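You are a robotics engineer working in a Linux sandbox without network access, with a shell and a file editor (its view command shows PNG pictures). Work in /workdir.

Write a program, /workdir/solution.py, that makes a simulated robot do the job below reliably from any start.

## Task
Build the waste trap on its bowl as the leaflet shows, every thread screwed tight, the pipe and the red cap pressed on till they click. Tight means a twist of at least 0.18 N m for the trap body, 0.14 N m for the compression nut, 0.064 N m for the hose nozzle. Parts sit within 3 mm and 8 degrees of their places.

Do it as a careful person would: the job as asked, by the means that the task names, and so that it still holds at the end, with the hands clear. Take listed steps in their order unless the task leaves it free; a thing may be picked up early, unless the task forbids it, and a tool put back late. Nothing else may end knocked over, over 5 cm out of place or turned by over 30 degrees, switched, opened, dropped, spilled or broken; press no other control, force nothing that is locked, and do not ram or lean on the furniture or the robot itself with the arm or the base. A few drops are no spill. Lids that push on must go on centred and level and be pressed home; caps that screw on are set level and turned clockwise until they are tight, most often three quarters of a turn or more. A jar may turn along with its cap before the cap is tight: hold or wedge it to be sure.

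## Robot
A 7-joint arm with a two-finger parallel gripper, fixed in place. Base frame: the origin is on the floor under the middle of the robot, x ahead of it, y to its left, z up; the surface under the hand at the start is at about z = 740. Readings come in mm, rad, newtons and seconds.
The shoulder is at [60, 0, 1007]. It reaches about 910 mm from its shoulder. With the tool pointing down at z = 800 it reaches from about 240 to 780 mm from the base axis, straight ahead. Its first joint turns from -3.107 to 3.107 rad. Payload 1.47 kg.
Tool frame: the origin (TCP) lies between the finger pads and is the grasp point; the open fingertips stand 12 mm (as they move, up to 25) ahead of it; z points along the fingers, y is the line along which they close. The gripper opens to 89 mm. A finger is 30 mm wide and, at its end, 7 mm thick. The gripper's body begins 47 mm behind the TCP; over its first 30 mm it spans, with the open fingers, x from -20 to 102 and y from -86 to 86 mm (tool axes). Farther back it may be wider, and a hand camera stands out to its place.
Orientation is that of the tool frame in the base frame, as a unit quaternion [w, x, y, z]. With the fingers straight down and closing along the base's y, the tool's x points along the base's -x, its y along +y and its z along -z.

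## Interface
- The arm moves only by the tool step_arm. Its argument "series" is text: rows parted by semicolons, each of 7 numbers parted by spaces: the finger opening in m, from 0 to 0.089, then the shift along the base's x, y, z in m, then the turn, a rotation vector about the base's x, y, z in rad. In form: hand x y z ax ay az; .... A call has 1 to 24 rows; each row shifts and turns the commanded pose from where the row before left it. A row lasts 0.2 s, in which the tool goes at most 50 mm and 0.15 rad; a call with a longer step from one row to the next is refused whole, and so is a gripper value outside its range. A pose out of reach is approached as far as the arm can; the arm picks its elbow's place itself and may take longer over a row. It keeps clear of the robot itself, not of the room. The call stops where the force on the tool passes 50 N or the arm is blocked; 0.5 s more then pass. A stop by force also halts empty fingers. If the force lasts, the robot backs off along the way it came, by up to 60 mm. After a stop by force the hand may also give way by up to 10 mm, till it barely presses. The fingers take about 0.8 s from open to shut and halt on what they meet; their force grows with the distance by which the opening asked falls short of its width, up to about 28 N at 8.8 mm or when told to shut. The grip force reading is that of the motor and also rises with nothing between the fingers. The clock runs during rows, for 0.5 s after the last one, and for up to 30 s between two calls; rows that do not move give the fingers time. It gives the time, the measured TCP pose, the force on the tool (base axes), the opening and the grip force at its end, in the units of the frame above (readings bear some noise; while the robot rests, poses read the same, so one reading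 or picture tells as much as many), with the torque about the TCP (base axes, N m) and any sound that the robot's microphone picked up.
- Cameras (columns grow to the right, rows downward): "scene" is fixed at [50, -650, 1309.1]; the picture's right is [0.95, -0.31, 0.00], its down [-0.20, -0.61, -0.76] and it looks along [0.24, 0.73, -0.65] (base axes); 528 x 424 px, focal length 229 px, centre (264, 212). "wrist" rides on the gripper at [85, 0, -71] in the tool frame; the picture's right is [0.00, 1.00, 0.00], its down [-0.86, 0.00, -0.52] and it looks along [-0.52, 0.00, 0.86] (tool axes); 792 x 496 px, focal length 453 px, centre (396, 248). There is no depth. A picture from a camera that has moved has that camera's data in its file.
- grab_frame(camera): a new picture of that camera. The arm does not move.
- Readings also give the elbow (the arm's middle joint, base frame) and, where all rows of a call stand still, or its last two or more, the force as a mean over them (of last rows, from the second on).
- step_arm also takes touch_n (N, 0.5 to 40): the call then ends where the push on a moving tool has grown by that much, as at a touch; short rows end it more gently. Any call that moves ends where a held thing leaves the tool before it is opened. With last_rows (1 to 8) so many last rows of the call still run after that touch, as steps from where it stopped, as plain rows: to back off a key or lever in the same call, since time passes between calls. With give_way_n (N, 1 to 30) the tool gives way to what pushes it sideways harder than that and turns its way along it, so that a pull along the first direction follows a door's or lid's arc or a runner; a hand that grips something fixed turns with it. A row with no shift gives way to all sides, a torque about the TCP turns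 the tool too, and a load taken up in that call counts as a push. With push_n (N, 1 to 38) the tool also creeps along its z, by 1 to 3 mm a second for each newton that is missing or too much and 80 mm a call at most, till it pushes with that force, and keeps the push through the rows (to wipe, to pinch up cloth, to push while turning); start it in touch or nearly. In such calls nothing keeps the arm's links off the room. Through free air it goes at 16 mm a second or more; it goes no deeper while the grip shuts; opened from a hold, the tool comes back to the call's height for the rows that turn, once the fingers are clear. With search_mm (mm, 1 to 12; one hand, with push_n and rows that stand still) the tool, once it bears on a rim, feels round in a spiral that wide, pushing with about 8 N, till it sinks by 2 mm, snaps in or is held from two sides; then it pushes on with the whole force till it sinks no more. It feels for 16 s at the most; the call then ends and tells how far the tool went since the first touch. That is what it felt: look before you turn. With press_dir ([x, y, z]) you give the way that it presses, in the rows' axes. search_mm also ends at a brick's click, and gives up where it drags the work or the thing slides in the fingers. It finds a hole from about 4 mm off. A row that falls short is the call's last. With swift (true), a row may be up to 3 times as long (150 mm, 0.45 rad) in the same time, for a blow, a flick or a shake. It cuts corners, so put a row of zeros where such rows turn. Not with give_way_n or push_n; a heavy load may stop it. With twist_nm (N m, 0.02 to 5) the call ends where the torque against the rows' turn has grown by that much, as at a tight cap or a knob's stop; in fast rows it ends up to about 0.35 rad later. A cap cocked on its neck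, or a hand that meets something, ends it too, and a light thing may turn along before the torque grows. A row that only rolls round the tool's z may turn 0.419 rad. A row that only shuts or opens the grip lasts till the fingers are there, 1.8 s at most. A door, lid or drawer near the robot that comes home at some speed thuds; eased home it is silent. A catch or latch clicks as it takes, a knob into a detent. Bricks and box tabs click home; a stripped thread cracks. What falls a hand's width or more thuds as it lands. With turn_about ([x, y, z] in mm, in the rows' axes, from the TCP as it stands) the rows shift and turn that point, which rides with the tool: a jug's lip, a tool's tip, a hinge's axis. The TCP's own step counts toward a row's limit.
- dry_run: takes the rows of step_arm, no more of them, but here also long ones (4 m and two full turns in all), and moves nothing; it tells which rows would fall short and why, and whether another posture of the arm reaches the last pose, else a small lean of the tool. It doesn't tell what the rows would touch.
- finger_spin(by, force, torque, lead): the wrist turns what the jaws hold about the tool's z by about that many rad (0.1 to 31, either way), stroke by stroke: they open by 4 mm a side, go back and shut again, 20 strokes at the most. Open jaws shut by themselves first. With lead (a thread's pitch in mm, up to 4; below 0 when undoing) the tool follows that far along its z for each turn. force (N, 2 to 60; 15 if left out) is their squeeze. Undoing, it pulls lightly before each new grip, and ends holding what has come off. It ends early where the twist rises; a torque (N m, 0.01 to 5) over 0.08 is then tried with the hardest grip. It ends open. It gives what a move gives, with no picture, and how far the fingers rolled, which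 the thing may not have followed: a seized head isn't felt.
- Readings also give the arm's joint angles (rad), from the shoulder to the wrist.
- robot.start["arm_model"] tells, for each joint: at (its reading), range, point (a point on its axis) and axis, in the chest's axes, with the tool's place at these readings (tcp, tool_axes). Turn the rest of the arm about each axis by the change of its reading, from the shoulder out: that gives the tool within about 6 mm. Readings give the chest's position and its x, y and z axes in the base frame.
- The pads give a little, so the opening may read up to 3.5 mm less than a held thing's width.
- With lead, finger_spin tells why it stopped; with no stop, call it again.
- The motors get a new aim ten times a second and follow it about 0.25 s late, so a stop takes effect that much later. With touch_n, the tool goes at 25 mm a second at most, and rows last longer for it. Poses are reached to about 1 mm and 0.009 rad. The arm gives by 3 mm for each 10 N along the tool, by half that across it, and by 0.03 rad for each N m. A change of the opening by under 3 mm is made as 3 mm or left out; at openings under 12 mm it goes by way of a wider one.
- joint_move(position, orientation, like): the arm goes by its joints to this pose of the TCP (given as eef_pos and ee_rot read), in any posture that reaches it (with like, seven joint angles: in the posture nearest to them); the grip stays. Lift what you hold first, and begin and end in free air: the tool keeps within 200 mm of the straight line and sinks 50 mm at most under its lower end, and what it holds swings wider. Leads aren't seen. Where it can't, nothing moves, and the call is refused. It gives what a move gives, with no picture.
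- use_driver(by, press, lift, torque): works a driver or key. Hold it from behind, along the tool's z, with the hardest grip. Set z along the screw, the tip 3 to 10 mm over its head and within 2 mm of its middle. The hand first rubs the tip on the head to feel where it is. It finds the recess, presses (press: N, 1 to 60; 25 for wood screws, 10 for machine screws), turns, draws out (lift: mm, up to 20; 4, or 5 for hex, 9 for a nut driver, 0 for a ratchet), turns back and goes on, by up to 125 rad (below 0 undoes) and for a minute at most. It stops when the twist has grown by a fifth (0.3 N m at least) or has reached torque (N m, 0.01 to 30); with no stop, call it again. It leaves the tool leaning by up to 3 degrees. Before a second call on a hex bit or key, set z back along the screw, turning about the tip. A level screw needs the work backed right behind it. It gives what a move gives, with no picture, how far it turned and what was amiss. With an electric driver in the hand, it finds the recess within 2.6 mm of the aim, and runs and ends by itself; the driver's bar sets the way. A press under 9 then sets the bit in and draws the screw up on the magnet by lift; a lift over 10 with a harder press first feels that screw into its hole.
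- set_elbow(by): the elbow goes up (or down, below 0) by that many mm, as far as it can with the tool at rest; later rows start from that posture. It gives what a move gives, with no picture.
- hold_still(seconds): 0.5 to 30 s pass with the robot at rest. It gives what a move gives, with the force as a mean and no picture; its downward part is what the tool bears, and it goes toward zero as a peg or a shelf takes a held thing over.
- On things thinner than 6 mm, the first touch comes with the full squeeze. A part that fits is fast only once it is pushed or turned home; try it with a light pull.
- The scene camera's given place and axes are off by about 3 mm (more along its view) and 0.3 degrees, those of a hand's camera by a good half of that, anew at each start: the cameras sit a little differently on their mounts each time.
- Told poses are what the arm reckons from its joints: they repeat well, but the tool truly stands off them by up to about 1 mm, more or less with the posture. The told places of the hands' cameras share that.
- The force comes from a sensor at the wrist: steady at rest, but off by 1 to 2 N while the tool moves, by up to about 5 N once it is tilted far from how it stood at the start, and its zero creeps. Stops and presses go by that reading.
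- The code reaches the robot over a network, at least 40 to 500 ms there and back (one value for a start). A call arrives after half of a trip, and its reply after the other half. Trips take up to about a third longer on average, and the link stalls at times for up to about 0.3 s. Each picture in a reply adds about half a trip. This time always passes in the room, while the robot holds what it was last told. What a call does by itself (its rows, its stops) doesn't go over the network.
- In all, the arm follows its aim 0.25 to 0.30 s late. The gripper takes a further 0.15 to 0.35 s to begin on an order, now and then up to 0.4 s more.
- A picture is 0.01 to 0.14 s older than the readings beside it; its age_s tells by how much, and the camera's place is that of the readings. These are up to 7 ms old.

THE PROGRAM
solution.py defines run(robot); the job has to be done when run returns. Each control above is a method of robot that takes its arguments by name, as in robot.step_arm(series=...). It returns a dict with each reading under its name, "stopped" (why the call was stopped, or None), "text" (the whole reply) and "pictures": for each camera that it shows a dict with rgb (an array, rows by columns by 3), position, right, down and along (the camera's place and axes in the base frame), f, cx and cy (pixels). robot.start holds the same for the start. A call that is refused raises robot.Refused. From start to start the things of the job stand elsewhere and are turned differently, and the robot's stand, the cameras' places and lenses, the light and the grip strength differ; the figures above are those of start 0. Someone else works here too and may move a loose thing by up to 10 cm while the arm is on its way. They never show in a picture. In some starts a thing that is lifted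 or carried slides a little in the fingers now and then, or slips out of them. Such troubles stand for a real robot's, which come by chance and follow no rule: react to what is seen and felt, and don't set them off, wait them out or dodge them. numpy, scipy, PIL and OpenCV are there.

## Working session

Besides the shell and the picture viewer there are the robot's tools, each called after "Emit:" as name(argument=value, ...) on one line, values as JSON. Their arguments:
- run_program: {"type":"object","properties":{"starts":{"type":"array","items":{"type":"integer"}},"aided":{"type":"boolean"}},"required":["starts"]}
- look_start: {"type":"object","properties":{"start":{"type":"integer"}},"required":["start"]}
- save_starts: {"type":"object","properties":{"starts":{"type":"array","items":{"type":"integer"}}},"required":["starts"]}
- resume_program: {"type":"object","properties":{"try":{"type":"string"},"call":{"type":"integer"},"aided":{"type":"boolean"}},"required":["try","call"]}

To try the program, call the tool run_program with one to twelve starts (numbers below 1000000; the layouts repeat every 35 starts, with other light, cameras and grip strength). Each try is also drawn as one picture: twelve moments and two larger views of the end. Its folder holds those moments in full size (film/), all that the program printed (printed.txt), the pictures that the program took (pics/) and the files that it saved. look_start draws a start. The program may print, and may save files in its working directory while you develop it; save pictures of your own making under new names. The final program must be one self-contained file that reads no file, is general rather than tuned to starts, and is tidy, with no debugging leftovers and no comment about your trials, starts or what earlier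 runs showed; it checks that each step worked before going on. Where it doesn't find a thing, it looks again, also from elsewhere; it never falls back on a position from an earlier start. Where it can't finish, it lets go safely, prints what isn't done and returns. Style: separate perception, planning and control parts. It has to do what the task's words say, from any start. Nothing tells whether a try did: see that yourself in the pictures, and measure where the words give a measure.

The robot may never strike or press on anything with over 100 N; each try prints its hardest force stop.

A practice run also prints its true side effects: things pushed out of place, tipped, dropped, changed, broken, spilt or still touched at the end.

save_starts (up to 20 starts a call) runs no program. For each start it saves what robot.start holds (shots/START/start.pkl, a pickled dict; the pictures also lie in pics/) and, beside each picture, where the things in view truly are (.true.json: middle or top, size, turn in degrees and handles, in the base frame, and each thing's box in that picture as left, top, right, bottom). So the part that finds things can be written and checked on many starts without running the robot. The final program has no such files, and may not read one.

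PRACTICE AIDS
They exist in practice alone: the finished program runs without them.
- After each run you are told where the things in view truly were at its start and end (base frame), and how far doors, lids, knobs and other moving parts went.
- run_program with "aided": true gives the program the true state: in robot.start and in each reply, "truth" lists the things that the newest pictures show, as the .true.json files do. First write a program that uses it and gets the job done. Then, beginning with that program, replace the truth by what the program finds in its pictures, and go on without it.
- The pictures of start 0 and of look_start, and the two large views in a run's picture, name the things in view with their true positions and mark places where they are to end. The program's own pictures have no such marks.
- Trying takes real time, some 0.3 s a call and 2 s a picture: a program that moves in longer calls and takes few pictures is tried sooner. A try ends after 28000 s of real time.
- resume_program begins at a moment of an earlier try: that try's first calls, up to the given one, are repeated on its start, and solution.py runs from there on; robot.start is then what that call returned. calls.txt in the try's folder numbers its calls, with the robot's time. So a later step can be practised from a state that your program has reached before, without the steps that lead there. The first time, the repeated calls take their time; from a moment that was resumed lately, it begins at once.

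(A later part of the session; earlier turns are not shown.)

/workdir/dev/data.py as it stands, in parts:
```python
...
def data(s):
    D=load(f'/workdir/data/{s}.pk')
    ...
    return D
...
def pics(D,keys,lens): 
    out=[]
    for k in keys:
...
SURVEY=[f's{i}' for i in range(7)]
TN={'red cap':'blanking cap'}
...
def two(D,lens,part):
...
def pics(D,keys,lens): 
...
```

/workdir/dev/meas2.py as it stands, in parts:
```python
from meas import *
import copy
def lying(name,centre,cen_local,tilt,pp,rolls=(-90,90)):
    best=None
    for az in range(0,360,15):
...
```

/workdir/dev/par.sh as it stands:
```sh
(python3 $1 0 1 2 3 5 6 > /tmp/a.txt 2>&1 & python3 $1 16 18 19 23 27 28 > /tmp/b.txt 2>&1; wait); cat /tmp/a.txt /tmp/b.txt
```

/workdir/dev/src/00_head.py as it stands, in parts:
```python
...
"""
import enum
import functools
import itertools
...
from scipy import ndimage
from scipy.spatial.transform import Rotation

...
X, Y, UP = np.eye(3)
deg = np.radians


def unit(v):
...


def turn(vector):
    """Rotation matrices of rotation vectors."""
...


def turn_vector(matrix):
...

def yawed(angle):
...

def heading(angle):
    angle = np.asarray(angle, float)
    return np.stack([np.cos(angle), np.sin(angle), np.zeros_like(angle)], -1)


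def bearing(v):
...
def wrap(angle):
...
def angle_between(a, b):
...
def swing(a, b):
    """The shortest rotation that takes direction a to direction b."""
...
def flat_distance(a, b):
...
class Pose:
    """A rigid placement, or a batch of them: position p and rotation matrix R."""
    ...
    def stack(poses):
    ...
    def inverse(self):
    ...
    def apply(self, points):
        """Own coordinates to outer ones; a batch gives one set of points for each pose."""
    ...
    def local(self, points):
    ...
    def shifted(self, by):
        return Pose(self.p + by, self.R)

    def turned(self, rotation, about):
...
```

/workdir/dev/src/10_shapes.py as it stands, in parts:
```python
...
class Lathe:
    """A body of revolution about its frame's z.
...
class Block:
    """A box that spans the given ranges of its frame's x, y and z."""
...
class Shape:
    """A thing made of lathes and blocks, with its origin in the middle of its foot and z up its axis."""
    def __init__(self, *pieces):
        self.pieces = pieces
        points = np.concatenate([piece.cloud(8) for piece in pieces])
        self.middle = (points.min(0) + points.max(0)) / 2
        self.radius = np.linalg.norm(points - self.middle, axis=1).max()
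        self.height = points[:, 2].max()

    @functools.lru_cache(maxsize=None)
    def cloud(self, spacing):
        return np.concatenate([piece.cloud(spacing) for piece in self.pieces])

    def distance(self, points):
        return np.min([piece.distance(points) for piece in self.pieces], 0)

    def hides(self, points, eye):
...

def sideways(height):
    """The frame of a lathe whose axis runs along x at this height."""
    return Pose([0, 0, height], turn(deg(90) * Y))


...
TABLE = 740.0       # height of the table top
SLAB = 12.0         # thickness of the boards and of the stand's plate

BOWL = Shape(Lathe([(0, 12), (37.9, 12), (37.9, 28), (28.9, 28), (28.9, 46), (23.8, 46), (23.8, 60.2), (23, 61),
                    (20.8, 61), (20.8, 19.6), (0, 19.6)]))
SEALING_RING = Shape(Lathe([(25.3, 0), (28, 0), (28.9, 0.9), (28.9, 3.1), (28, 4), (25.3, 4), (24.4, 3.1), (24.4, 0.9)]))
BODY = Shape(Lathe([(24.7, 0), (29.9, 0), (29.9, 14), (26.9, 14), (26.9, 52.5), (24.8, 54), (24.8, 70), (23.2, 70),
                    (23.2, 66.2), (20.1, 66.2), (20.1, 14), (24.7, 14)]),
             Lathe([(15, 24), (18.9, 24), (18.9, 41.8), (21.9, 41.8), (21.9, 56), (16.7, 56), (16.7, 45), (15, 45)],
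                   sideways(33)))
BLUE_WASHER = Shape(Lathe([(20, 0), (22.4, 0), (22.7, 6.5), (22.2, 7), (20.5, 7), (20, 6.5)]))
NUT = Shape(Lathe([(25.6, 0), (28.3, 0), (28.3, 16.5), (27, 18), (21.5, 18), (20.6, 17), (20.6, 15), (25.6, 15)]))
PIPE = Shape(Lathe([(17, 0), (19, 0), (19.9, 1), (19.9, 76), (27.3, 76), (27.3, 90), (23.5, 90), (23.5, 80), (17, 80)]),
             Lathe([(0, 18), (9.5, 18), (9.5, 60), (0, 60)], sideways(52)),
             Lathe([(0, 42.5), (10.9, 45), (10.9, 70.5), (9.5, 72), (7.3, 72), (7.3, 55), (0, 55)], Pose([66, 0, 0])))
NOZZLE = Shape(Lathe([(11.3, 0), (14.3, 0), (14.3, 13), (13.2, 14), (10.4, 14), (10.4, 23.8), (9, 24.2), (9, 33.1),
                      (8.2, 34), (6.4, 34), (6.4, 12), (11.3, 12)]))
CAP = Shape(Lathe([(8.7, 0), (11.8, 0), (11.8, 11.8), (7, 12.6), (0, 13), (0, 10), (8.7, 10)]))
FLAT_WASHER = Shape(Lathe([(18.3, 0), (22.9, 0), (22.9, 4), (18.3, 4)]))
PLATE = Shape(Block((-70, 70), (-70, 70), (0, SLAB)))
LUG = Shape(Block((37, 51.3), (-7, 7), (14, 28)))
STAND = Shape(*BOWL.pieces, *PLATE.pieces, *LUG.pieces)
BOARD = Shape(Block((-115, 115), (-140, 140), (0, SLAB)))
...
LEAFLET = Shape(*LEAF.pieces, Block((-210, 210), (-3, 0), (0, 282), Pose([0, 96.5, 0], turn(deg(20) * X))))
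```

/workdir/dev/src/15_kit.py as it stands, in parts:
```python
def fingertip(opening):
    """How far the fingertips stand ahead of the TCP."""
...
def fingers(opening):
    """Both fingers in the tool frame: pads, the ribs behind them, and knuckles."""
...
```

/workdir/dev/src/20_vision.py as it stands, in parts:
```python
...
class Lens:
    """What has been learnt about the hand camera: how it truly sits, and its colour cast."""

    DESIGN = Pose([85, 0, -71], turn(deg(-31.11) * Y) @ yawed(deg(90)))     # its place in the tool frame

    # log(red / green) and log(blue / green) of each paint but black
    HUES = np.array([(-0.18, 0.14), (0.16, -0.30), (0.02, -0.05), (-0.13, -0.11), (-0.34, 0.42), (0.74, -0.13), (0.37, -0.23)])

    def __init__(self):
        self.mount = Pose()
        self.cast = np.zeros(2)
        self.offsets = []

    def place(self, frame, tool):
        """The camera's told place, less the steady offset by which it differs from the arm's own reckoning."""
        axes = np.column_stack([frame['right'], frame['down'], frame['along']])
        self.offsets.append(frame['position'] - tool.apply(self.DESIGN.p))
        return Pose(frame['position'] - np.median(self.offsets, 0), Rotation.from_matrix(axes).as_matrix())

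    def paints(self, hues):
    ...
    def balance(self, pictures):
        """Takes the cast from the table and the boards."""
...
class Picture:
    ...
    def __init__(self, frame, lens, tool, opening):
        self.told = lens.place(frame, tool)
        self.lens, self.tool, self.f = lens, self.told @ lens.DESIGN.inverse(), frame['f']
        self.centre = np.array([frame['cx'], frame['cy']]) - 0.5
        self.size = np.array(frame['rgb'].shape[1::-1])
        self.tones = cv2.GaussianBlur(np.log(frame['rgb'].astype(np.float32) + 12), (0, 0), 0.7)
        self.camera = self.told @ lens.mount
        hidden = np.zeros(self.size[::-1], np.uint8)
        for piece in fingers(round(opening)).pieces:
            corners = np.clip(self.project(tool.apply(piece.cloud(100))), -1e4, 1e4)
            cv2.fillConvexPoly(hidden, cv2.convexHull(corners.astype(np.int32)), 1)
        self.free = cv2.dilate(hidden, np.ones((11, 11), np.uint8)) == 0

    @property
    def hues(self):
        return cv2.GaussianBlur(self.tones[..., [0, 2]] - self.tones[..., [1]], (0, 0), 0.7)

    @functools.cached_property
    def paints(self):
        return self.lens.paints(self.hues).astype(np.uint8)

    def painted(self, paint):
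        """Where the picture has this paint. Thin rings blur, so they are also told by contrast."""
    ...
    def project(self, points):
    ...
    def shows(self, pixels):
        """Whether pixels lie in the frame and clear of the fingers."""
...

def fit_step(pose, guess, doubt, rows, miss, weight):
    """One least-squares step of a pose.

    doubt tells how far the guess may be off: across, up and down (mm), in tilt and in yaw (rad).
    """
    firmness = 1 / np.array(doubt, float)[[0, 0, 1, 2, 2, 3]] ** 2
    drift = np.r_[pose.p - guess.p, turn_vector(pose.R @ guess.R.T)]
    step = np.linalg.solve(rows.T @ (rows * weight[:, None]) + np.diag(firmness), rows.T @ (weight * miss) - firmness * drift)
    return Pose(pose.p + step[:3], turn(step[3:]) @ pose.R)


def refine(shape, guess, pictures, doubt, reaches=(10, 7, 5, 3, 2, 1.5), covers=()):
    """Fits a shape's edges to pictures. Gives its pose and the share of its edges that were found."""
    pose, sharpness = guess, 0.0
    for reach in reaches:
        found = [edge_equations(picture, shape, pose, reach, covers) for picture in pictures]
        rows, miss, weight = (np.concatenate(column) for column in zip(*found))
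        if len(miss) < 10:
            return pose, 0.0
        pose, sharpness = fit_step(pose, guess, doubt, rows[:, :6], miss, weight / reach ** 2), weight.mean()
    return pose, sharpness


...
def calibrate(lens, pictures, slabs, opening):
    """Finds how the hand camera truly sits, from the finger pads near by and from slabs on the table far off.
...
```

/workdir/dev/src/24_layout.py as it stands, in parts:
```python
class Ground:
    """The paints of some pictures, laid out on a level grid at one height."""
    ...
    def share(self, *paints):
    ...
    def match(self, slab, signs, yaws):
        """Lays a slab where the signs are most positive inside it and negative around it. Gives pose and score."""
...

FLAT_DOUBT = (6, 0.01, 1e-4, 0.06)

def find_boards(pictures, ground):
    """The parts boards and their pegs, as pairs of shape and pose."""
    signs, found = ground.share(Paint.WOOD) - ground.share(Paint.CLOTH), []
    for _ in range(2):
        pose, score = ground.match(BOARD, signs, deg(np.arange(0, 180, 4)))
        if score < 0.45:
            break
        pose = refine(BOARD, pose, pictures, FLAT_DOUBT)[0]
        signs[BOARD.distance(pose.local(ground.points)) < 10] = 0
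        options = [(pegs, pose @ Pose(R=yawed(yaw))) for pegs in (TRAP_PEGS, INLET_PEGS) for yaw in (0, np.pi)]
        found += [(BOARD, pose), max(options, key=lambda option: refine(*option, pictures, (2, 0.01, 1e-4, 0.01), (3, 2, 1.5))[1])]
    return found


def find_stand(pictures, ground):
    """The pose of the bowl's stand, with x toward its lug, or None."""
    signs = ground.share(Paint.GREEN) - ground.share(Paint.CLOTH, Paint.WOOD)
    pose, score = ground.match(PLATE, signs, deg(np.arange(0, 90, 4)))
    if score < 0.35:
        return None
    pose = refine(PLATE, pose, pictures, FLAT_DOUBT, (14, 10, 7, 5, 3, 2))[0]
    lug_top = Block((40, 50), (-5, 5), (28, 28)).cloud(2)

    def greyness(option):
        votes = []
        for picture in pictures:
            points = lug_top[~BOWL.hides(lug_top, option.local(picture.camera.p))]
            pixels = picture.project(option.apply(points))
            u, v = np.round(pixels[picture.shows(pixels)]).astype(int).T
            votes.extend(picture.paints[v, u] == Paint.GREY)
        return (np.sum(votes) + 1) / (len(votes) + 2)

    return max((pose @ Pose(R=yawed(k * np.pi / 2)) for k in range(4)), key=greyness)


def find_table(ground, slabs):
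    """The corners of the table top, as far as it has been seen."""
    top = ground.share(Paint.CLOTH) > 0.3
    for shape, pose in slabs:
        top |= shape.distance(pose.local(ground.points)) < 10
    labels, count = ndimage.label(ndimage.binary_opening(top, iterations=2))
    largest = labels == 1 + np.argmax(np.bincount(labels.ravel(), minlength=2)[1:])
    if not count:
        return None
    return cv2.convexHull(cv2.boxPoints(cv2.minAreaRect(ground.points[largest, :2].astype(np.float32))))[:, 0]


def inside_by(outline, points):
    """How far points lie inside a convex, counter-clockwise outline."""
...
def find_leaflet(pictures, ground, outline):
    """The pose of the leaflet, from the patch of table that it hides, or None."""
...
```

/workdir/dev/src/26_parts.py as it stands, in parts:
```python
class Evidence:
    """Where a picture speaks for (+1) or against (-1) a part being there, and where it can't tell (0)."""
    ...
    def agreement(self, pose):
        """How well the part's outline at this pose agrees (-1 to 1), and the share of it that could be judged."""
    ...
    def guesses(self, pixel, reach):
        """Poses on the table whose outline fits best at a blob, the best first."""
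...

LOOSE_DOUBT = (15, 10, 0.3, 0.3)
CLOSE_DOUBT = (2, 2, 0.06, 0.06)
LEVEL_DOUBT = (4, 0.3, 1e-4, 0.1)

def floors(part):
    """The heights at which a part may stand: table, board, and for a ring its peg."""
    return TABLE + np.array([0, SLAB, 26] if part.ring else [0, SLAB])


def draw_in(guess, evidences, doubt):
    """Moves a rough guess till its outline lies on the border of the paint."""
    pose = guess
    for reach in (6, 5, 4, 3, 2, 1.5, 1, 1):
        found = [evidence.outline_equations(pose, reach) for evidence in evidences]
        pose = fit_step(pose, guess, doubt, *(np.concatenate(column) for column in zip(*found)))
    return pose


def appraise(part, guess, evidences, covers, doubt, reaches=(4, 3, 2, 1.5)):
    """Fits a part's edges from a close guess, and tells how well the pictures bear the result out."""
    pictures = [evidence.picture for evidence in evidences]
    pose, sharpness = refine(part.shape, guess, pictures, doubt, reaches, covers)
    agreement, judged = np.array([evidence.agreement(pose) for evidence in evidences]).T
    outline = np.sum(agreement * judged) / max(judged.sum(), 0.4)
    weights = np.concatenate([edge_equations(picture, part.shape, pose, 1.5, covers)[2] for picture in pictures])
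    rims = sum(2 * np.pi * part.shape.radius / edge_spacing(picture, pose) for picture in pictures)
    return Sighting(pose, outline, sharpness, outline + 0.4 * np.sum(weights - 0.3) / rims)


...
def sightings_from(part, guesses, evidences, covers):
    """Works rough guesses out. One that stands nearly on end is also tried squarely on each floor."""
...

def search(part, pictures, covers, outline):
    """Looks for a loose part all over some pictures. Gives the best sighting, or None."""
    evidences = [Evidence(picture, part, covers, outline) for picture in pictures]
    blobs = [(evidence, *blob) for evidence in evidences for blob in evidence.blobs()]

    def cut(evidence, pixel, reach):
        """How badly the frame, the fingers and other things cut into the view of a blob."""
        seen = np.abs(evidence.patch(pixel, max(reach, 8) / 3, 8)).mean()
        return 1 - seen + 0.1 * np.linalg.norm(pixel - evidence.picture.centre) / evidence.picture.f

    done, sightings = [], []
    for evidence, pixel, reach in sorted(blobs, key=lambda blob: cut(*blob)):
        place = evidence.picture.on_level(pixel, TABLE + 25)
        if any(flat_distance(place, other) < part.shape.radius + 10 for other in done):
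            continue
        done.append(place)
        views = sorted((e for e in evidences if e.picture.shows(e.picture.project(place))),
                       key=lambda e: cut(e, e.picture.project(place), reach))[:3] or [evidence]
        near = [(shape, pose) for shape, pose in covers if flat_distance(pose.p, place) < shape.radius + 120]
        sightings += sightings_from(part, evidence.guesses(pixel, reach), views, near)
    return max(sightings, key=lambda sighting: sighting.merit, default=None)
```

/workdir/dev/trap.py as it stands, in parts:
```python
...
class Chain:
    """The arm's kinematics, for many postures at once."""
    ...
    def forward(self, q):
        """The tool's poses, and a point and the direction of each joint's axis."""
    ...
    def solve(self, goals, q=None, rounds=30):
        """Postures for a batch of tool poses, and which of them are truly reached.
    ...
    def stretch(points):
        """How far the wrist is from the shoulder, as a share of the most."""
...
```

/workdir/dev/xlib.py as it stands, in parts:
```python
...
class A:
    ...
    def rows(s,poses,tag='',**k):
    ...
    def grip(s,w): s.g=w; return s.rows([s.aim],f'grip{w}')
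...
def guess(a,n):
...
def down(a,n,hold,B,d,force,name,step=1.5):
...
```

```bash
cd /workdir; python3 - <<'E'
p='/workdir/dev/src/00_head.py'
s=open(p).read()
s=s.replace("import enum\n","import copy\nimport enum\n")
s=s.replace('''def heading(angle):''','''def pitched(angle):
    return turn(np.multiply.outer(angle, Y))


def heading(angle):''')
s=s.replace('''        return Pose(self.p + by, self.R)
''','''        p = self.p + by
        return Pose(p, np.broadcast_to(self.R, p.shape + (3,)))
''')
s=s.replace('''    @property
    def axis(self):''','''    def backed(self, by):
        """Drawn back along its own z."""
        return self.shifted(-by * self.axis)

    @property
    def axis(self):''')
s=s.replace('''deg = np.radians
''','''DOWN = np.diag([-1.0, 1.0, -1.0])       # the tool's axes when it points straight down
deg = np.radians
''')
open(p,'w').write(s)

p='/workdir/dev/src/10_shapes.py'
s=open(p).read()
s=s.replace('''def sideways(height):''','''def joined(*things):
    """One shape from pairs of shape and pose."""
    pieces = []
    for shape, pose in things:
        for piece in map(copy.copy, shape.pieces):
            piece.frame = pose @ piece.frame
            pieces.append(piece)
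    return Shape(*pieces)


def sideways(height):''')
s=s.replace('''BOWL = Shape(Lathe([(0, 12), (37.9, 12), (37.9, 28), (28.9, 28), (28.9, 46), (23.8, 46), (23.8, 60.2), (23, 61),
                    (20.8, 61), (20.8, 19.6), (0, 19.6)]))''','''BOWL = Shape(Lathe([(0, 12), (28.9, 12), (28.9, 27.9), (37.9, 27.9), (37.9, 28), (28.9, 28), (28.9, 46), (23.8, 46),
                    (23.8, 60.2), (23, 61), (20.8, 61), (20.8, 19.6), (0, 19.6)]))''')
s=s.replace('''        self.height = points[:, 2].max()

    @functools.lru_cache(maxsize=None)
    def cloud(self, spacing):
        return np.concatenate([piece.cloud(spacing) for piece in self.pieces])
''','''        self.height = points[:, 2].max()
        self.clouds = {}

    def cloud(self, spacing):
        if spacing not in self.clouds:
            self.clouds[spacing] = np.concatenate([piece.cloud(spacing) for piece in self.pieces])
        return self.clouds[spacing]
''')
s=s.replace("turn(deg(90) * Y))","pitched(deg(90)))")
open(p,'w').write(s)

p='/workdir/dev/src/15_kit.py'
s=open(p).read()
i=s.index('# ====')
s=s[:i].rstrip()+'''


CAMERA = Pose([85, 0, -71], pitched(deg(-31.11)) @ yawed(deg(90)))      # in the tool frame, as designed
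PALM = Shape(Block((-20, 20), (-86, 86), (-95, -47)), Block((-38, 38), (-52, 52), (-165, -77)),
             Block((-47, 47), (-14, 14), (-28, 2), CAMERA), Block((20, 95), (-25, 25), (-135, -85)),
             Lathe([(0, -280), (48, -280), (48, -165), (0, -165)]))


# ======================================================================================
# The kit
# ======================================================================================

class Paint(enum.IntEnum):
    CLOTH, WOOD, GREY, GREEN, BLUE, RED, BROWN, BLACK = range(8)


@dataclass(eq=False)
class Part:
    name: str
    shape: Shape
    paint: Paint
    seat: Pose                  # its place in the finished trap, in the stand's frame
    mouth: float                # how far over its seat it first meets the trap
    keyed: bool = False         # it has a side branch, so its turn about its axis matters
    grip: tuple = None          # a rigid part: radius of the band to hold it by, and the fingertips' height on it
    wall: tuple = None          # a ring: inner and outer radius
    thread: float = 0.0         # how far it sinks while it is screwed on
    twist: float = 0.0          # the twist to tighten it with (N m), with a margin over what is asked
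    thumb: float = 0.0          # the opening at which the fingertips can press it down
    lean: float = 0.0           # a ring: how far the hand leans to get under its wall while it is on its peg

    @property
    def ring(self):
        return self.wall is not None


BRANCH = 66.0       # from the pipe's axis to its spigot's
TURNS = 3           # of each thread
PEG = 26.0          # height of the rings on their pegs
BOSS = 2.0          # how far a peg stands up inside its ring

SEAL = Part('sealing ring', SEALING_RING, Paint.BLACK, Pose([0, 0, 46]), 15, wall=(24.4, 28.9), thumb=50, lean=deg(22))
TRAP = Part('trap body', BODY, Paint.GREY, Pose([0, 0, 50], yawed(deg(90))), 11, keyed=True, grip=(24.8, 56),
            thread=9, twist=0.3)
WASHER = Part('compression washer', BLUE_WASHER, Paint.BLUE, Pose([0, 0, 116.2]), 3.8, wall=(20, 22.7), thumb=36)
LOCKNUT = Part('compression nut', NUT, Paint.GREY, Pose([0, 0, 109]), 11, grip=(28.3, 3), thread=9, twist=0.23)
INLET = Part('inlet pipe', PIPE, Paint.GREY, Pose([0, 0, 90], yawed(deg(180))), 37, keyed=True, grip=(27.3, 77), thumb=42)
SPOUT = Part('hose nozzle', NOZZLE, Paint.GREY, Pose([-BRANCH, 0, 151]), 11, grip=(14.3, 3), thread=7, twist=0.12)
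PLUG = Part('red cap', CAP, Paint.RED, Pose([-BRANCH, 0, 176]), 9, grip=(11.8, 2))
GASKET = Part('flat washer', FLAT_WASHER, Paint.BROWN, Pose([0, 0, 170]), 10, wall=(18.3, 22.9), thumb=19)
PARTS = (SEAL, TRAP, WASHER, LOCKNUT, INLET, SPOUT, PLUG, GASKET)       # in the leaflet's order
'''
open(p,'w').write(s)

p='/workdir/dev/src/20_vision.py'
s=open(p).read()
s=s.replace('''    DESIGN = Pose([85, 0, -71], turn(deg(-31.11) * Y) @ yawed(deg(90)))     # its place in the tool frame

''','').replace('self.DESIGN','CAMERA').replace('lens.DESIGN','CAMERA')
i=s.index('def fit_step'); j=s.index('def refine')
s=s[:i]+'''def doubt(shifts, turns, axes=np.eye(3)):
    """How firmly a fit keeps to its guess, given how far that may be off along and about some axes."""
    return block_diag(*(axes @ np.diag(1 / np.square(spread)) @ axes.T for spread in (shifts, turns)))


def fit_step(pose, guess, firmness, rows, miss, weight):
    """One least-squares step of a pose."""
    drift = np.r_[pose.p - guess.p, turn_vector(pose.R @ guess.R.T)]
    step = np.linalg.solve(rows.T @ (rows * weight[:, None]) + firmness, rows.T @ (weight * miss) - firmness @ drift)
    return Pose(pose.p + step[:3], turn(step[3:]) @ pose.R)


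'''+s[j:]
s=s.replace("def refine(shape, guess, pictures, doubt,","def refine(shape, guess, pictures, firmness,").replace("fit_step(pose, guess, doubt,","fit_step(pose, guess, firmness,")
open(p,'w').write(s)
p='/workdir/dev/src/00_head.py'
s=open(p).read().replace("from scipy.spatial","from scipy.linalg import block_diag\nfrom scipy.spatial"); open(p,'w').write(s)

p='/workdir/dev/src/24_layout.py'
s=open(p).read()
s=s.replace("FLAT_DOUBT = (6, 0.01, 1e-4, 0.06)","ON_TABLE = doubt((6, 6, 0.01), (1e-4, 1e-4, 0.06))").replace("FLAT_DOUBT","ON_TABLE")
s=s.replace('''        found += [(BOARD, pose), max(options, key=lambda option: refine(*option, pictures, (2, 0.01, 1e-4, 0.01), (3, 2, 1.5))[1])]''','''        found += [(BOARD, pose), max(options, key=lambda option: refine(*option, pictures, 20 * ON_TABLE, (3, 2, 1.5))[1])]''')
i=s.index('def find_stand'); j=s.index('def find_table')
s=s[:i]+'''def find_stand(pictures, ground, branches):
    """The pose of the bowl's stand, with x toward its lug, or None.

    The square plate leaves four choices; the lug and the branches (points in the stand's frame) decide.
    """
    signs = ground.share(Paint.GREEN) - ground.share(Paint.CLOTH, Paint.WOOD)
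    pose, score = ground.match(PLATE, signs, deg(np.arange(0, 90, 4)))
    if score < 0.3:
        return None
    pose = refine(PLATE, pose, pictures, ON_TABLE, (14, 10, 7, 5, 3, 2))[0]
    points = np.vstack([Block((40, 50), (-5, 5), (28, 28.1)).cloud(1), *branches])

    def greyness(option):
        votes = []
        for picture in pictures:
            pixels = picture.project(option.apply(points[~BOWL.hides(points, option.local(picture.camera.p))]))
            u, v = np.round(pixels[picture.shows(pixels)]).astype(int).T
            votes.extend(picture.paints[v, u] == Paint.GREY)
        return (np.sum(votes) + 1) / (len(votes) + 2)

    return max((pose @ Pose(R=yawed(k * np.pi / 2)) for k in range(4)), key=greyness)


'''+s[j:]
open(p,'w').write(s)

p='/workdir/dev/src/26_parts.py'
s=open(p).read()
s=s.replace('''LOOSE_DOUBT = (15, 10, 0.3, 0.3)
CLOSE_DOUBT = (2, 2, 0.06, 0.06)
LEVEL_DOUBT = (4, 0.3, 1e-4, 0.1)''','''ROUGH = doubt((15, 15, 10), (0.3, 0.3, 0.3))
CLOSE = doubt((2, 2, 2), (0.06, 0.06, 0.06))
LEVEL = doubt((4, 4, 0.4), (1e-4, 1e-4, 0.1))''').replace('LOOSE_DOUBT','ROUGH').replace('CLOSE_DOUBT','CLOSE').replace('LEVEL_DOUBT','LEVEL').replace(', doubt)',', firmness)').replace(', doubt,',', firmness,')
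s=s.replace("[0, SLAB, 26]","[0, SLAB, PEG]").replace("max(judged.sum(), 0.4)","max(judged.sum(), 0.45 * len(evidences))")
s=s.replace("def search(part, pictures, covers, outline):","def search(part, pictures, covers, outline, last=None):").replace('''"""Looks for a loose part all over some pictures. Gives the best sighting, or None."""''','''"""Looks for a loose part all over some pictures; last is its last known pose. Gives the best sighting, or None."""''')
s=s.replace("        sightings += sightings_from(part, evidence.guesses(pixel, reach), views, near)","""        known = [last] if last is not None and flat_distance(last.p, place) < 1.5 * part.shape.radius + 15 else []
        sightings += sightings_from(part, known + evidence.guesses(pixel, reach), views, near)""")
open(p,'w').write(s)
E
cat > dev/src/28_world.py <<'E'


class World:
    """What is known to be on the table."""

    def __init__(self):
        self.lens = Lens()
        self.outline = None     # corners of the table top
        self.boards = []        # pairs of shape and pose: the boards and their pegs
        self.leaflet = []       # likewise
        self.stand = None
        self.built = {}         # parts on the trap, with their poses in the stand's frame
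        self.loose = {}         # other parts, with their poses

    def tower(self):
        return [(BOWL, self.stand), (LUG, self.stand)] + [(part.shape, self.stand @ pose) for part, pose in self.built.items()]

    def slabs(self):
        """The flat things on which parts may stand."""
        return [thing for thing in self.boards if thing[0] is BOARD] + [(PLATE, self.stand)]

    def covers(self, but=None):
        """The things that may hide a part, or be taken for one."""
        return self.leaflet + self.tower() + [(part.shape, pose) for part, pose in self.loose.items() if part is not but]

    def obstacles(self, but=None):
        return self.covers(but) + [thing for thing in self.boards if thing[0] is not BOARD]

    def top(self):
        """The height of the tallest thing but the leaflet."""
        return max(pose.apply(shape.cloud(8))[:, 2].max() for shape, pose in self.covers()[len(self.leaflet):])

    def host(self):
        """The upper end of the trap so far as one shape, and the pose of its frame in the stand's."""
        rigid = [part for part in self.built if not part.ring]
        if not rigid:
            return STAND, Pose()
        base = [part for part in rigid if part.keyed][-1]
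        frame = self.built[base]
        return joined(*((part.shape, frame.inverse() @ self.built[part]) for part in rigid[rigid.index(base):])), frame

    def seat(self, part):
        """Where a part belongs. The nozzle and the cap go by the pipe as it truly stands."""
        if INLET in self.built and part is not INLET:
            return self.stand @ self.built[INLET] @ INLET.seat.inverse() @ part.seat
        return self.stand @ part.seat

    def branches(self):
        return [pose.apply(piece.cloud(8)) for part, pose in self.built.items() for piece in part.shape.pieces[1:]]

    def read_layout(self, pictures, opening):
        """Finds the table, the boards, the stand and the leaflet in a survey, and sets the camera right by them."""
        self.lens.balance(pictures)
        centre = np.mean([picture.camera.p for picture in pictures], 0)
        raised, ground = (Ground(pictures, height, centre, 900) for height in (TABLE + SLAB, TABLE))
        boards, stand = find_boards(pictures, raised), find_stand(pictures, raised, self.branches())
        if stand is None:
            return False
        self.boards, self.stand = boards, stand
        *slabs, (_, self.stand) = calibrate(self.lens, pictures, self.slabs(), opening)
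        self.boards = [(shape, Pose([*slabs[k // 2][1].p[:2], TABLE], pose.R)) for k, (shape, pose) in enumerate(boards)]
        self.stand.p[2] = TABLE
        self.outline = find_table(ground, self.slabs())
        leaflet = find_leaflet(pictures, ground, self.outline)
        self.leaflet = self.leaflet if leaflet is None else [(LEAFLET, leaflet)]
        return True

    def read_parts(self, pictures, parts):
        """Finds loose parts afresh, the large ones first so that no small one is seen in them."""
        for part in parts:
            self.loose.pop(part, None)
        for part in sorted(parts, key=lambda part: (part.ring, -part.shape.radius)):
            sighting = search(part, pictures, self.covers(), self.outline)
            if sighting:
                self.loose[part] = sighting.pose

    def read_stand(self, pictures):
        """Finds the stand anew in pictures taken round its last place."""
        stand = find_stand(pictures, Ground(pictures, TABLE + SLAB, self.stand.p, 300), self.branches())
        if stand is None:
            return False
        shape = joined((STAND, Pose()), *((part.shape, pose) for part, pose in self.built.items() if not part.ring))
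        stand, sharpness = refine(shape, stand, pictures, doubt((3, 3, 1), (1e-4, 1e-4, 0.03)), (6, 4, 3, 2, 1.5))
        if sharpness > 0.25:
            self.stand = stand
        return sharpness > 0.25

    def stand_has_moved(self, pictures):
        """Whether the pictures show table where the stand's plate should be."""
        points, bare = self.stand.apply(Block((-64, 64), (-64, 64), (SLAB, SLAB + 0.1)).cloud(8)), []
        for picture in pictures:
            pixels = picture.project(points)
            u, v = np.round(pixels[picture.shows(pixels)]).astype(int).T
            bare.extend(picture.paints[v, u] == Paint.CLOTH)
        return np.sum(bare) > 8 + 0.02 * len(bare)

    def moved_parts(self, pictures, but):
        """The loose parts that the pictures should show in their places, but don't."""
        moved = []
        for part, pose in self.loose.items():
            if part is not but:
                verdicts = [Evidence(picture, part, self.covers(part), self.outline).agreement(pose) for picture in pictures]
                agreements = [agreement for agreement, judged in verdicts if judged > 0.5]
                if agreements and max(agreements) < 0.3:
                    moved.append(part)
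        return moved
E
cat > dev/src/40_plan.py <<'E'


def clearance(points, things, limit=60.0):
    """For each set of points, the least distance to any of the things, up to a limit."""
    least = np.full(points.shape[:-1], limit)
    for shape, pose in things:
        near = np.sum((points - pose.apply(shape.middle)) ** 2, -1) < (shape.radius + limit) ** 2
        if near.any():
            least[near] = np.minimum(least[near], shape.distance(pose.local(points[near])))
    return least.min(-1)


@dataclass
class Grasp:
    part: Part
    hold: Pose          # the part in the tool frame
    width: float        # the opening at which the pads meet it
    opening: float      # the opening to come and go with

    def tool(self, pose):
        return pose @ self.hold.inverse()


@dataclass
class Transfer:
    grasp: Grasp
    rest: Pose = None   # where the part is set down on the table; None if it goes onto the trap


def pinches(part, pose, outward, mounting):
    """Ways to grip a rigid part across its axis: tool poses, widths, pitches against the axis, and costs."""
    across = np.cross(UP, pose.axis if abs(pose.axis[2]) < 0.99 else outward)
    across = unit(across - pose.axis * (across @ pose.axis))
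    frames = np.column_stack([np.cross(across, pose.axis), across, pose.axis]) @ yawed(deg(np.arange(0, 360, 15)))
    found = []
    for radius, low, high in part.shape.pieces[0].drums:
        if high - low < 9 or (mounting and radius != part.grip[0]):
            continue
        sites = low + (high - low) * (np.arange((high - low) // 25 + 1) + 0.5) / ((high - low) // 25 + 1)
        for site, pitch in itertools.product(sites, deg(np.arange(-165, 181, 15))):
            axis, line, tip = (pitched(pitch) @ DOWN)[2], np.arange(low + 0.5, high) - site, fingertip(2 * radius)
            options = []
            for side, depth in itertools.product((-10, -5, 0, 5, 10), (2, 4, 6, 9, 13, 18, 24)):
                x, z = side + line * axis[0], line * axis[2] - depth
                contact = np.sum((np.abs(x) < 14) & (z < -0.5) & (z > -33))
                if contact >= 6:
                    options.append((0.06 * max(14 - contact, 0) + 0.01 * abs(side) + 0.004 * abs(depth - 9), side, depth))
            R = frames @ pitched(pitch) @ DOWN
            R = R[(R[:, 2, 2] < -0.3) & (np.abs(R[:, 2, 1]) < 0.55)]
            lever = 0.004 * abs(site - part.shape.height / 2) + 0.01 * (part.shape.pieces[0].drums[:, 0].max() - radius)
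            for cost, side, depth in options:
                p = pose.p + site * pose.axis - R @ [side, 0, tip - depth]
                found.append((p, R, np.tile([2 * radius, pitch, cost + lever], (len(R), 1))))
    p, R, rest = (np.concatenate(column) for column in zip(*found))
    return Pose(p, R), *rest.T


def wall_grips(part, pose, on_peg):
    """Ways to take a ring by its wall with one finger inside it: tool poses, widths and leans."""
    inner, outer = part.wall
    chord = np.sqrt(inner ** 2 - 15 ** 2)       # where the inner pad's corners meet the wall
    width, floor = outer - chord, (BOSS if on_peg else 0) + 0.6
    tools, leans = [], []
    for lean in sorted({part.lean, max(part.lean, deg(12))}) if on_peg else [0.0]:
        for yaw, flip in itertools.product(deg(np.arange(0, 360, 15)), (0, np.pi)):
            R = turn(-lean * X) @ DOWN
            edge = np.array([0, chord - (WALL_SLACK / 2 if lean == 0 else 0), floor])
            tool = Pose(edge - R @ [0, -(width + WALL_SLACK) / 2, fingertip(width)], R @ yawed(flip))
            tools.append(pose @ Pose(R=yawed(yaw)) @ tool)
            leans.append(lean)
    return Pose.stack(tools), np.full(len(tools), width), np.array(leans)


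WALL_SLACK = 5.0        # how much wider than a ring's wall the fingers come
STANDOFF = 50.0         # how far from a grasp the hand stops to look
HOVER = 22.0            # how far over the trap a part waits while both are measured


class Planner:
    """Chooses views, routes, grasps and resting places that the arm can reach without touching anything."""

    def __init__(self, chain, world):
        self.chain, self.world = chain, world

    def outward(self, point):
        return heading(bearing(point - self.chain.shoulder))

    # ---- reach and clearance

    def reach(self, tools, then=()):
        """Postures for tool poses and what each costs; infinite where they, or the poses that follow, fail."""
        q, reached = self.chain.solve(tools)
        for later in then:
            reached &= self.chain.solve(later, q, rounds=12)[1]
        points = self.chain.forward(q)[1]
        reached &= (np.abs(q[:, 6]) < 2.75) & (self.arm_room(points) > 0)
        strain = 0.02 * q[:, 6] ** 2 + 0.1 * q[:, 4] ** 2 + 0.5 * np.maximum(0.3 - np.abs(q[:, 5]), 0)
        return q, np.where(reached, strain + 5 * np.maximum(self.chain.stretch(points) - 0.95, 0), np.inf)

    def arm_room(self, joints):
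        """The room round the forearm and the wrist."""
        shares = np.linspace(0, 1, 6)[:, None]
        points = np.concatenate([joints[:, [a]] * (1 - shares) + joints[:, [b]] * shares for a, b in ((3, 4), (4, 6))], 1)
        return np.minimum(clearance(points, self.world.obstacles(), 120.0), points[..., 2].min(1) - TABLE) - 68

    def hand_room(self, tools, opening, but=None, extra=()):
        """The room round the hand: to the table and the slabs under it, and to all else."""
        world, things = self.world, self.world.obstacles(but) + list(extra)
        digits, palm = tools.apply(fingers(round(opening)).cloud(6)), tools.apply(PALM.cloud(14))
        below = [np.minimum(clearance(points, world.slabs(), 15.0), points[..., 2].min(1) - TABLE) for points in (digits, palm)]
        return np.minimum(below[0], below[1] - 8), np.minimum(clearance(digits, things, 25.0), clearance(palm, things, 30.0) - 5)

    # ---- routes

    def lowest(self, tool, opening, grasp):
        points = [fingers(round(opening)).cloud(20), PALM.cloud(30)]
        if grasp:
            points.append(grasp.hold.apply(grasp.part.shape.cloud(8)))
        return tool.apply(np.vstack(points))[..., 2].min(-1)

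    def raised(self, q, height, opening, grasp):
        """A posture over the given one with everything above a height, drawn in as far as reach demands."""
        tool = self.chain.forward(q)[0][0]
        rise = height - self.lowest(tool, opening, grasp)
        if rise < 3:
            return q
        options = tool.shifted(rise * UP - np.outer([0, 30, -40, 60, -80, 100, 150], self.outward(tool.p)))
        postures, reached = self.chain.solve(options, q)
        return postures[reached.argmax()] if reached.any() else None

    def route(self, start, goal, opening, grasp):
        """Postures that lead from one posture to another over everything on the table, or None."""
        tools = self.chain.forward([start, goal])[0]
        routes = [[goal]] if flat_distance(*tools.p) < 45 else []
        for extra in (0, 60, 120, 200, 280):
            vias = [self.raised(q, self.world.top() + 30 + extra, opening, grasp) for q in (start, goal)]
            if all(via is not None for via in vias):
                routes.append([via for via, q in zip(vias, (start, goal)) if via is not q] + [goal])
        for route in routes:
            legs = np.concatenate([np.linspace(a, b, 4 + int(np.abs(b - a).max() / 0.06)) for a, b in zip([start] + route, route)])
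            path, joints, _ = self.chain.forward(legs)
            room = np.minimum(*self.hand_room(path, opening))
            if grasp:
                load = (path @ grasp.hold).apply(grasp.part.shape.cloud(8))
                room = np.minimum(room, clearance(load, self.world.obstacles() + self.world.slabs()))
            if room.min() > min(6, room[0] - 2, room[-1] - 2) and self.arm_room(joints).min() > -10:
                return route
        return None

    # ---- views

    @staticmethod
    def camera_poses(target, rays, ups, distance):
        """Tool poses from which the camera sees the target along rays, a little over the picture's middle."""
        right = unit(np.cross(rays, ups))
        axes = np.stack([right, np.cross(rays, right), rays], -1) @ turn(deg(-6) * X)
        return Pose(target - distance * rays, axes) @ CAMERA.inverse()

    def sweep(self, again):
        """Views of the whole table: outward on the way there, inward on the way back."""
        views = []
        for angles, radius, slant, distance in ((range(-45, 106, 25), 690, 19, 560), (range(90, -31, -40), 390, -12, 470)):
            for out in heading(deg(np.array(angles) + 12 * again)):
                target = self.chain.shoulder * [1, 1, 0] + (radius + 40 * again) * out + TABLE * UP
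                ray = np.sin(deg(slant)) * out - np.cos(deg(slant)) * UP
                views.append(self.camera_poses(target, ray, out, distance))
        return Pose.stack(views)

    def views(self, target, distance, but=None, avoid=()):
        """Two postures from which a point shows from well apart; they keep off the rays to avoid, if they can."""
        world, out = self.world, self.outward(target)
        rays = np.array([np.sin(slant) * heading(bearing(out) + angle) - np.cos(slant) * UP
                         for slant in deg([12, 24, 36]) for angle in deg(np.arange(0, 360, 30))])
        rays = np.tile(rays, (3, 1))
        ups = np.repeat(heading(bearing(out) + deg([0, 70, -70])), len(rays) // 3, 0)
        tools = self.camera_poses(target, rays, ups, distance)
        q, cost = self.reach(tools)
        cost += np.where(self.hand_room(tools, 89)[1] > 15, 0, np.inf) + 0.3 * angle_between(tools.axis, -UP) ** 2
        eyes, around = target - distance * rays, target + 30 * heading(deg([0, 90, 180, 270]))
        for point in (target, *around):
            for shape, pose in world.covers(but):
                beyond = point + (point - eyes) * (point[2] - TABLE - 4) / (eyes[:, 2:] - point[2])
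                if flat_distance(pose.p, target) > 5:
                    cost += 0.15 * shape.hides(pose.local(beyond), pose.local(eyes))
        for ray in avoid:
            cost += 0.5 * (angle_between(rays, ray) < deg(14))
        pairs = cost[:, None] + cost + 2 * np.maximum(deg(42) - angle_between(rays[:, None], rays), 0)
        best = np.unravel_index(pairs.argmin(), pairs.shape)
        return [(tools[k], q[k]) for k in best] if np.isfinite(pairs.min()) else []

    # ---- grasps

    def sound_grasps(self, part, pose, tools, widths, slack, margin):
        """For each tool pose, what gripping the part there costs; infinite if it can't be done."""
        cost = np.full(len(tools), np.inf)
        for width in np.unique(widths):
            some = np.flatnonzero(widths == width)
            itself = [] if part.ring else [(part.shape, pose)]
            for opening, back, own in ((width, 0, None), (width + slack, 0, 1.5), (width + slack, 18, 1.5),
                                       (width + slack, STANDOFF, 4)):
                if len(some):
                    at = tools[some].backed(back)
                    below, beside = self.hand_room(at, opening, part)
                    points = at.apply(np.vstack([fingers(round(opening + 1)).cloud(6), PALM.cloud(14)]))
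                    good = clearance(points, itself, 10.0) > (own or -0.3)
                    if part.ring:
                        good &= clearance(points, self.world.covers(part), 10.0) > min(margin, 1.5)
                    else:
                        good &= (below > 1.2) & (beside > margin)
                    some = some[good]
            if len(some):
                at = tools[some]
                cost[some] = self.reach(at, (at.backed(STANDOFF), at.shifted(40 * UP)))[1]
        return cost

    def grasps(self, part, pose, tools, widths, costs, slacks):
        """Yields sound grasps out of those given, the cheap ones and those with more room first."""
        digits = np.array([[x, y, 0] for x in (-15, 15) for y in (-1, 1)])
        order = np.argsort(costs)
        order = order[np.isfinite(costs[order])]
        for slack, margin in slacks:
            seen = set()
            for first in range(0, len(order), 120):
                some = order[first:first + 120]
                some = np.array([k for k in some if tools.R[k].round(2).tobytes() not in seen and
                                 tools[k].apply(digits * [1, widths[k] / 2, 0] + fingertip(widths[k]) * UP)[:, 2].min() > TABLE])
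                if not len(some):
                    continue
                total = costs[some] + self.sound_grasps(part, pose, tools[some], widths[some], slack, margin)
                for k in some[np.argsort(total)][:np.isfinite(total).sum()]:
                    if tools.R[k].round(2).tobytes() not in seen:
                        seen.add(tools.R[k].round(2).tobytes())
                        yield k, Grasp(part, tools[k].inverse() @ pose, widths[k], widths[k] + slack)

    def over_seat(self, grasp):
        """The best pose in which to set a held part on the trap, at its seat's height, or None.

        The pipe may go in at another yaw, since it can be turned afterwards.
        """
        part, seat = grasp.part, self.world.seat(grasp.part)
        yaws = deg(np.array([0.0]) if part is TRAP else np.arange(-180, 180, 15))
        poses = seat @ Pose(np.zeros((len(yaws), 3)), yawed(yaws))
        tools = grasp.tool(poses)
        cost = self.reach(tools.shifted((part.mouth + HOVER) * UP), [tools])[1]
        depth = part.mouth - 1 if part.ring else part.mouth - 16 if part is INLET else 0
        room = self.hand_room(tools.shifted((depth + 8 * part.ring) * UP), grasp.opening, part)[1]
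        cost += np.where(room > (0.5 if part.grip else -10), 0.03 * np.maximum(10 - room, 0), np.inf)
        cost += (0.2 * (yaws != 0) + 0.05 * np.abs(yaws)) * part.keyed
        return poses[cost.argmin()] if np.isfinite(cost.min()) else None

    def spots(self, part):
        """Free, level places within easy reach, the best first."""
        world, reach = self.world, part.shape.radius + 10
        radii, angles = (a.ravel() for a in np.meshgrid(np.arange(400, 641, 20), deg(np.arange(-70, 131, 2.5))))
        points = self.chain.shoulder * [1, 1, 0] + radii[:, None] * heading(angles) + (TABLE + SLAB / 2) * UP
        good = inside_by(world.outline, points) > reach + 45
        heights = np.full(len(points), TABLE)
        for shape, pose in world.slabs():
            off = np.max(np.abs(pose.local(points))[:, :2] - shape.pieces[0].half[:2], 1)
            good &= (off > reach + 10) | (off < -reach - 10) & (shape is BOARD)
            heights[off < 0] += SLAB
        points[:, 2] = heights
        room = clearance(points[:, None] + np.outer([10, 40, 80], UP), world.obstacles(part), 200.0) - reach
        merit = np.where(good & (room > 15), np.minimum(room, 90) - 0.25 * np.abs(radii - 510), -np.inf)
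        merit -= 0.03 * flat_distance(points, world.stand.p)
        found = []
        while np.isfinite(merit.max()) and len(found) < 5:
            found.append(points[merit.argmax()])
            merit[flat_distance(points, found[-1]) < 70] = -np.inf
        return found

    def resting_place(self, grasp, tilts, spots):
        """The best way to set a held part down with its axis at one of some tilts, or None."""
        shape, hold = grasp.part.shape, grasp.hold
        pitch = np.arctan2(-hold.axis[0], -hold.axis[2])
        yaws = deg(np.arange(0, 360, 30))
        options = []
        for tilt, spot in itertools.product(tilts, spots):
            if abs(wrap(tilt - pitch)) < deg(70):
                R = yawed(bearing(self.outward(spot)) + yaws) @ pitched(tilt - pitch) @ DOWN @ hold.R
                R = R if grasp.part.grip else np.array([swing(r[:, 2], UP) @ r for r in R])
                p = spot - (R @ shape.middle) * [1, 1, 0] - np.min(R[:, 2] @ shape.cloud(6).T, 1)[:, None] * UP
                options += [Pose(*item) for item in zip(p, R)]
        if not options:
            return None
        poses = Pose.stack(options)
        tools = grasp.tool(poses)
        below, beside = np.min([self.hand_room(tools, opening, grasp.part) for opening in (grasp.width, grasp.opening)], 0)
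        some = np.flatnonzero((below > (0.3 if grasp.part.grip else -10)) & (beside > 8))
        if not len(some):
            return None
        cost = self.reach(tools[some], (tools[some].backed(STANDOFF), tools[some].shifted(40 * UP)))[1]
        cost += 0.3 * some / len(options) + 0.6 * np.sum(poses.axis[some] * self.outward(poses.p[some]), 1)
        return poses[some[cost.argmin()]] if np.isfinite(cost.min()) else None

    def transfer(self, part, pose):
        """What to do next with a loose part: onto the trap if that can be done, else a step toward it."""
        if part.ring:
            on_peg = abs(pose.p[2] - TABLE - PEG) < 5
            tools, widths, leans = wall_grips(part, pose, on_peg)
            for _, grasp in self.grasps(part, pose, tools, widths, 3 * leans, [(WALL_SLACK, 1.5)]):
                if self.over_seat(grasp) is not None:
                    return Transfer(grasp)
            return None
        slacks, out = [(14, 4), (8, 1)], self.outward(pose.p)
        tools, widths, pitches, costs = pinches(part, pose, out, mounting=True)
        costs = costs + angle_between(tools.axis, -UP) ** 2 + pitches ** 2
        costs[np.abs(pitches) > (deg(61) if part is INLET else 0)] = np.inf
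        for _, grasp in itertools.islice(self.grasps(part, pose, tools, widths, costs, slacks), 40):
            if self.over_seat(grasp) is not None:
                return Transfer(grasp)
        return self.restaging(part, pose)

    def restaging(self, part, pose):
        """A move that leaves a part within easy reach: upright if possible, else lying, else upside down."""
        tools, widths, pitches, costs = pinches(part, pose, self.outward(pose.p), mounting=False)
        spots, slacks = self.spots(part), [(14, 4), (8, 1)]
        branch_level = np.abs(tools.R[:, :, 1] @ pose.R[:, 0]) > 0.9 if part.keyed else True
        for tilts, allowed in (([0], part is not INLET), (deg([90, -90]), branch_level), ([np.pi], pose.axis[2] < -0.9)):
            ends = np.min([np.abs(wrap(pitches - tilt)) for tilt in tilts], 0)
            total = np.where(allowed & (ends < deg(70)), costs + angle_between(tools.axis, -UP) ** 2 + ends ** 2, np.inf)
            for _, grasp in itertools.islice(self.grasps(part, pose, tools, widths, total, slacks), 60):
                rest = self.resting_place(grasp, tilts, spots)
                if rest is not None:
                    return Transfer(grasp, rest)
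        return None
E
python3 dev/build.py; cat >> dev/data.py <<'E'
def world_of(s):
    f=f'/workdir/data/{s}.world'
    D=data(s); w=World()
    if not os.path.exists(f):
        P=pics(D,SURVEY,w.lens); w.read_layout(P,D['s0']['w']); w.read_parts(P,PARTS)
        for part in list(w.loose):
            if TN.get(part.name,part.name) in D:
                V,T=two(D,w.lens,part); r=search(part,V,w.covers(part),w.outline,w.loose[part])
                if r: w.loose[part]=r.pose
        nm={id(v):k for k,v in globals().items() if isinstance(v,Shape)}
        pickle.dump((w.outline,[(nm[id(a)],b) for a,b in w.boards],w.leaflet[0][1],w.stand,{p.name:v for p,v in w.loose.items()}),open(f,'wb'))
    w.outline,b,l,w.stand,lo=load(f); w.boards=[(globals()[n],p) for n,p in b]; w.leaflet=[(LEAFLET,l)]; w.loose={p:lo[p.name] for p in PARTS if p.name in lo}
    return w,Chain(load(f'/workdir/shots/{s}/start.pkl'))
E
cat > /tmp/t4.py <<'E'
import sys; sys.path.insert(0,'/workdir/dev')
from data import *
for s in [int(a) for a in sys.argv[1:]]:
    w,ch=world_of(s); pl=Planner(ch,w); o=f'{s:2d}'
    for part in PARTS:
        t0=time.process_time(); o+=f' |{part.name[-4:]}'
        if part not in w.loose: o+=' unseen'
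        else:
          if not pl.views(w.loose[part].apply(part.shape.middle),250,part): o+=' NOVIEW'
          for k in range(4):
            pose=w.loose[part]; t=pl.transfer(part,pose)
            if t is None: o+=f' FAIL(t{np.degrees(pose.tilt):.0f})'; break
            a=t.grasp.tool(pose); end=t.rest if t.rest is not None else pl.over_seat(t.grasp); b=t.grasp.tool(end)
            tl=lambda T: np.degrees(angle_between(T.axis,-UP))*np.sign(T.R[2,0]+1e-3)
            if t.rest is not None or abs(tl(a))>5 and not part.ring: o+=f" {np.degrees(pose.tilt):.0f}>{np.degrees(end.tilt):.0f}({tl(a):.0f},{tl(b):.0f},w{t.grasp.width:.0f}+{t.grasp.opening-t.grasp.width:.0f})"
            if t.rest is None: break
            w.loose[part]=t.rest
        w.loose.pop(part,None); w.built[part]=part.seat
        if time.process_time()-t0>4: o+=f' {time.process_time()-t0:.0f}s'
    print(o,flush=True)
E
sh dev/par.sh /tmp/t4.py
```

```text
 0 |ring |body 96>0(36,-60,w50+14) |sher | nut 0>0(15,15,w57+14) 5s |pipe |zzle | cap FAIL(t13) 7s |sher
 1 |ring |body |sher | nut 0>0(15,15,w57+14) 5s |pipe FAIL(t89) 24s |zzle | cap |sher
 2 |ring |body 0>0(0,0,w54+14) 5s |sher | nut 0>0(15,15,w57+14) 5s |pipe 41>0(-11,30,w55+14) |zzle | cap 174>180(6,0,w24+14) 180>180(0,0,w24+14) 180>180(0,0,w24+14) 180>180(0,0,w24+14) 24s |sher
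 3 |ring |body FAIL(t0) 39s |sher | nut 1>0(30,30,w57+14) 9s |pipe 85>0(40,-45,w55+14) |zzle 105>90(-0,15,w29+14) 90>90(0,0,w29+14) 90>90(0,0,w29+14) 90>90(0,0,w29+14) 17s | cap |sher
 5 |ring |body |sher | nut 0>0(30,30,w57+14) 7s |pipe 84>0(39,-45,w55+14) |zzle | cap 176>180(4,0,w24+14) 180>180(0,0,w24+14) 180>180(0,0,w24+14) 180>180(0,0,w24+14) 25s |sher
 6 |ring |body 0>0(30,30,w54+14) 20s |sher | nut 22>0(-22,0,w57+14) |pipe 85>0(42,-45,w55+14) |zzle | cap |sher
16 |ring |body 15>0(8,15,w50+14) 7s |sher | nut 18>0(39,45,w57+14) 8s |pipe |zzle | cap |sher
18 |ring |body |sher | nut 23>0(-23,0,w57+14) |pipe 84>0(39,-45,w55+14) |zzle 104>90(-14,0,w29+14) 90>90(0,0,w29+14) 90>90(0,0,w29+14) 90>90(0,0,w29+14) 8s | cap |sher
19 |ring |body 1>0(29,30,w54+14) 17s |sher | nut 23>0(23,0,w57+14) |pipe 77>0(34,-45,w55+14) |zzle 104>90(-14,0,w29+14) 90>90(0,0,w29+14) 90>90(0,0,w29+14) 90>90(0,0,w29+14) 9s | cap |sher
23 |ring |body 1>0(16,15,w54+14) 6s |sher | nut 0>0(45,45,w57+14) 11s |pipe 39>0(24,-15,w55+14) |zzle | cap 174>180(6,0,w24+14) 180>180(0,0,w24+14) 180>180(0,0,w24+14) 180>180(0,0,w24+14) 25s |sher
27 |ring |body 22>0(-22,0,w50+14) |sher | nut 27>0(27,0,w57+14) |pipe FAIL(t90) 24s |zzle | cap 176>180(48,45,w24+14) 180>180(0,0,w24+14) 180>180(0,0,w24+14) 180>180(0,0,w24+14) 44s |sher
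28 |ring |body unseen |sher | nut 25>0(25,0,w57+14) |pipe FAIL(t94) 23s |zzle | cap 180>180(0,0,w24+14) 180>180(0,0,w24+14) 180>180(0,0,w24+14) 180>180(0,0,w24+14) 24s |sher
```

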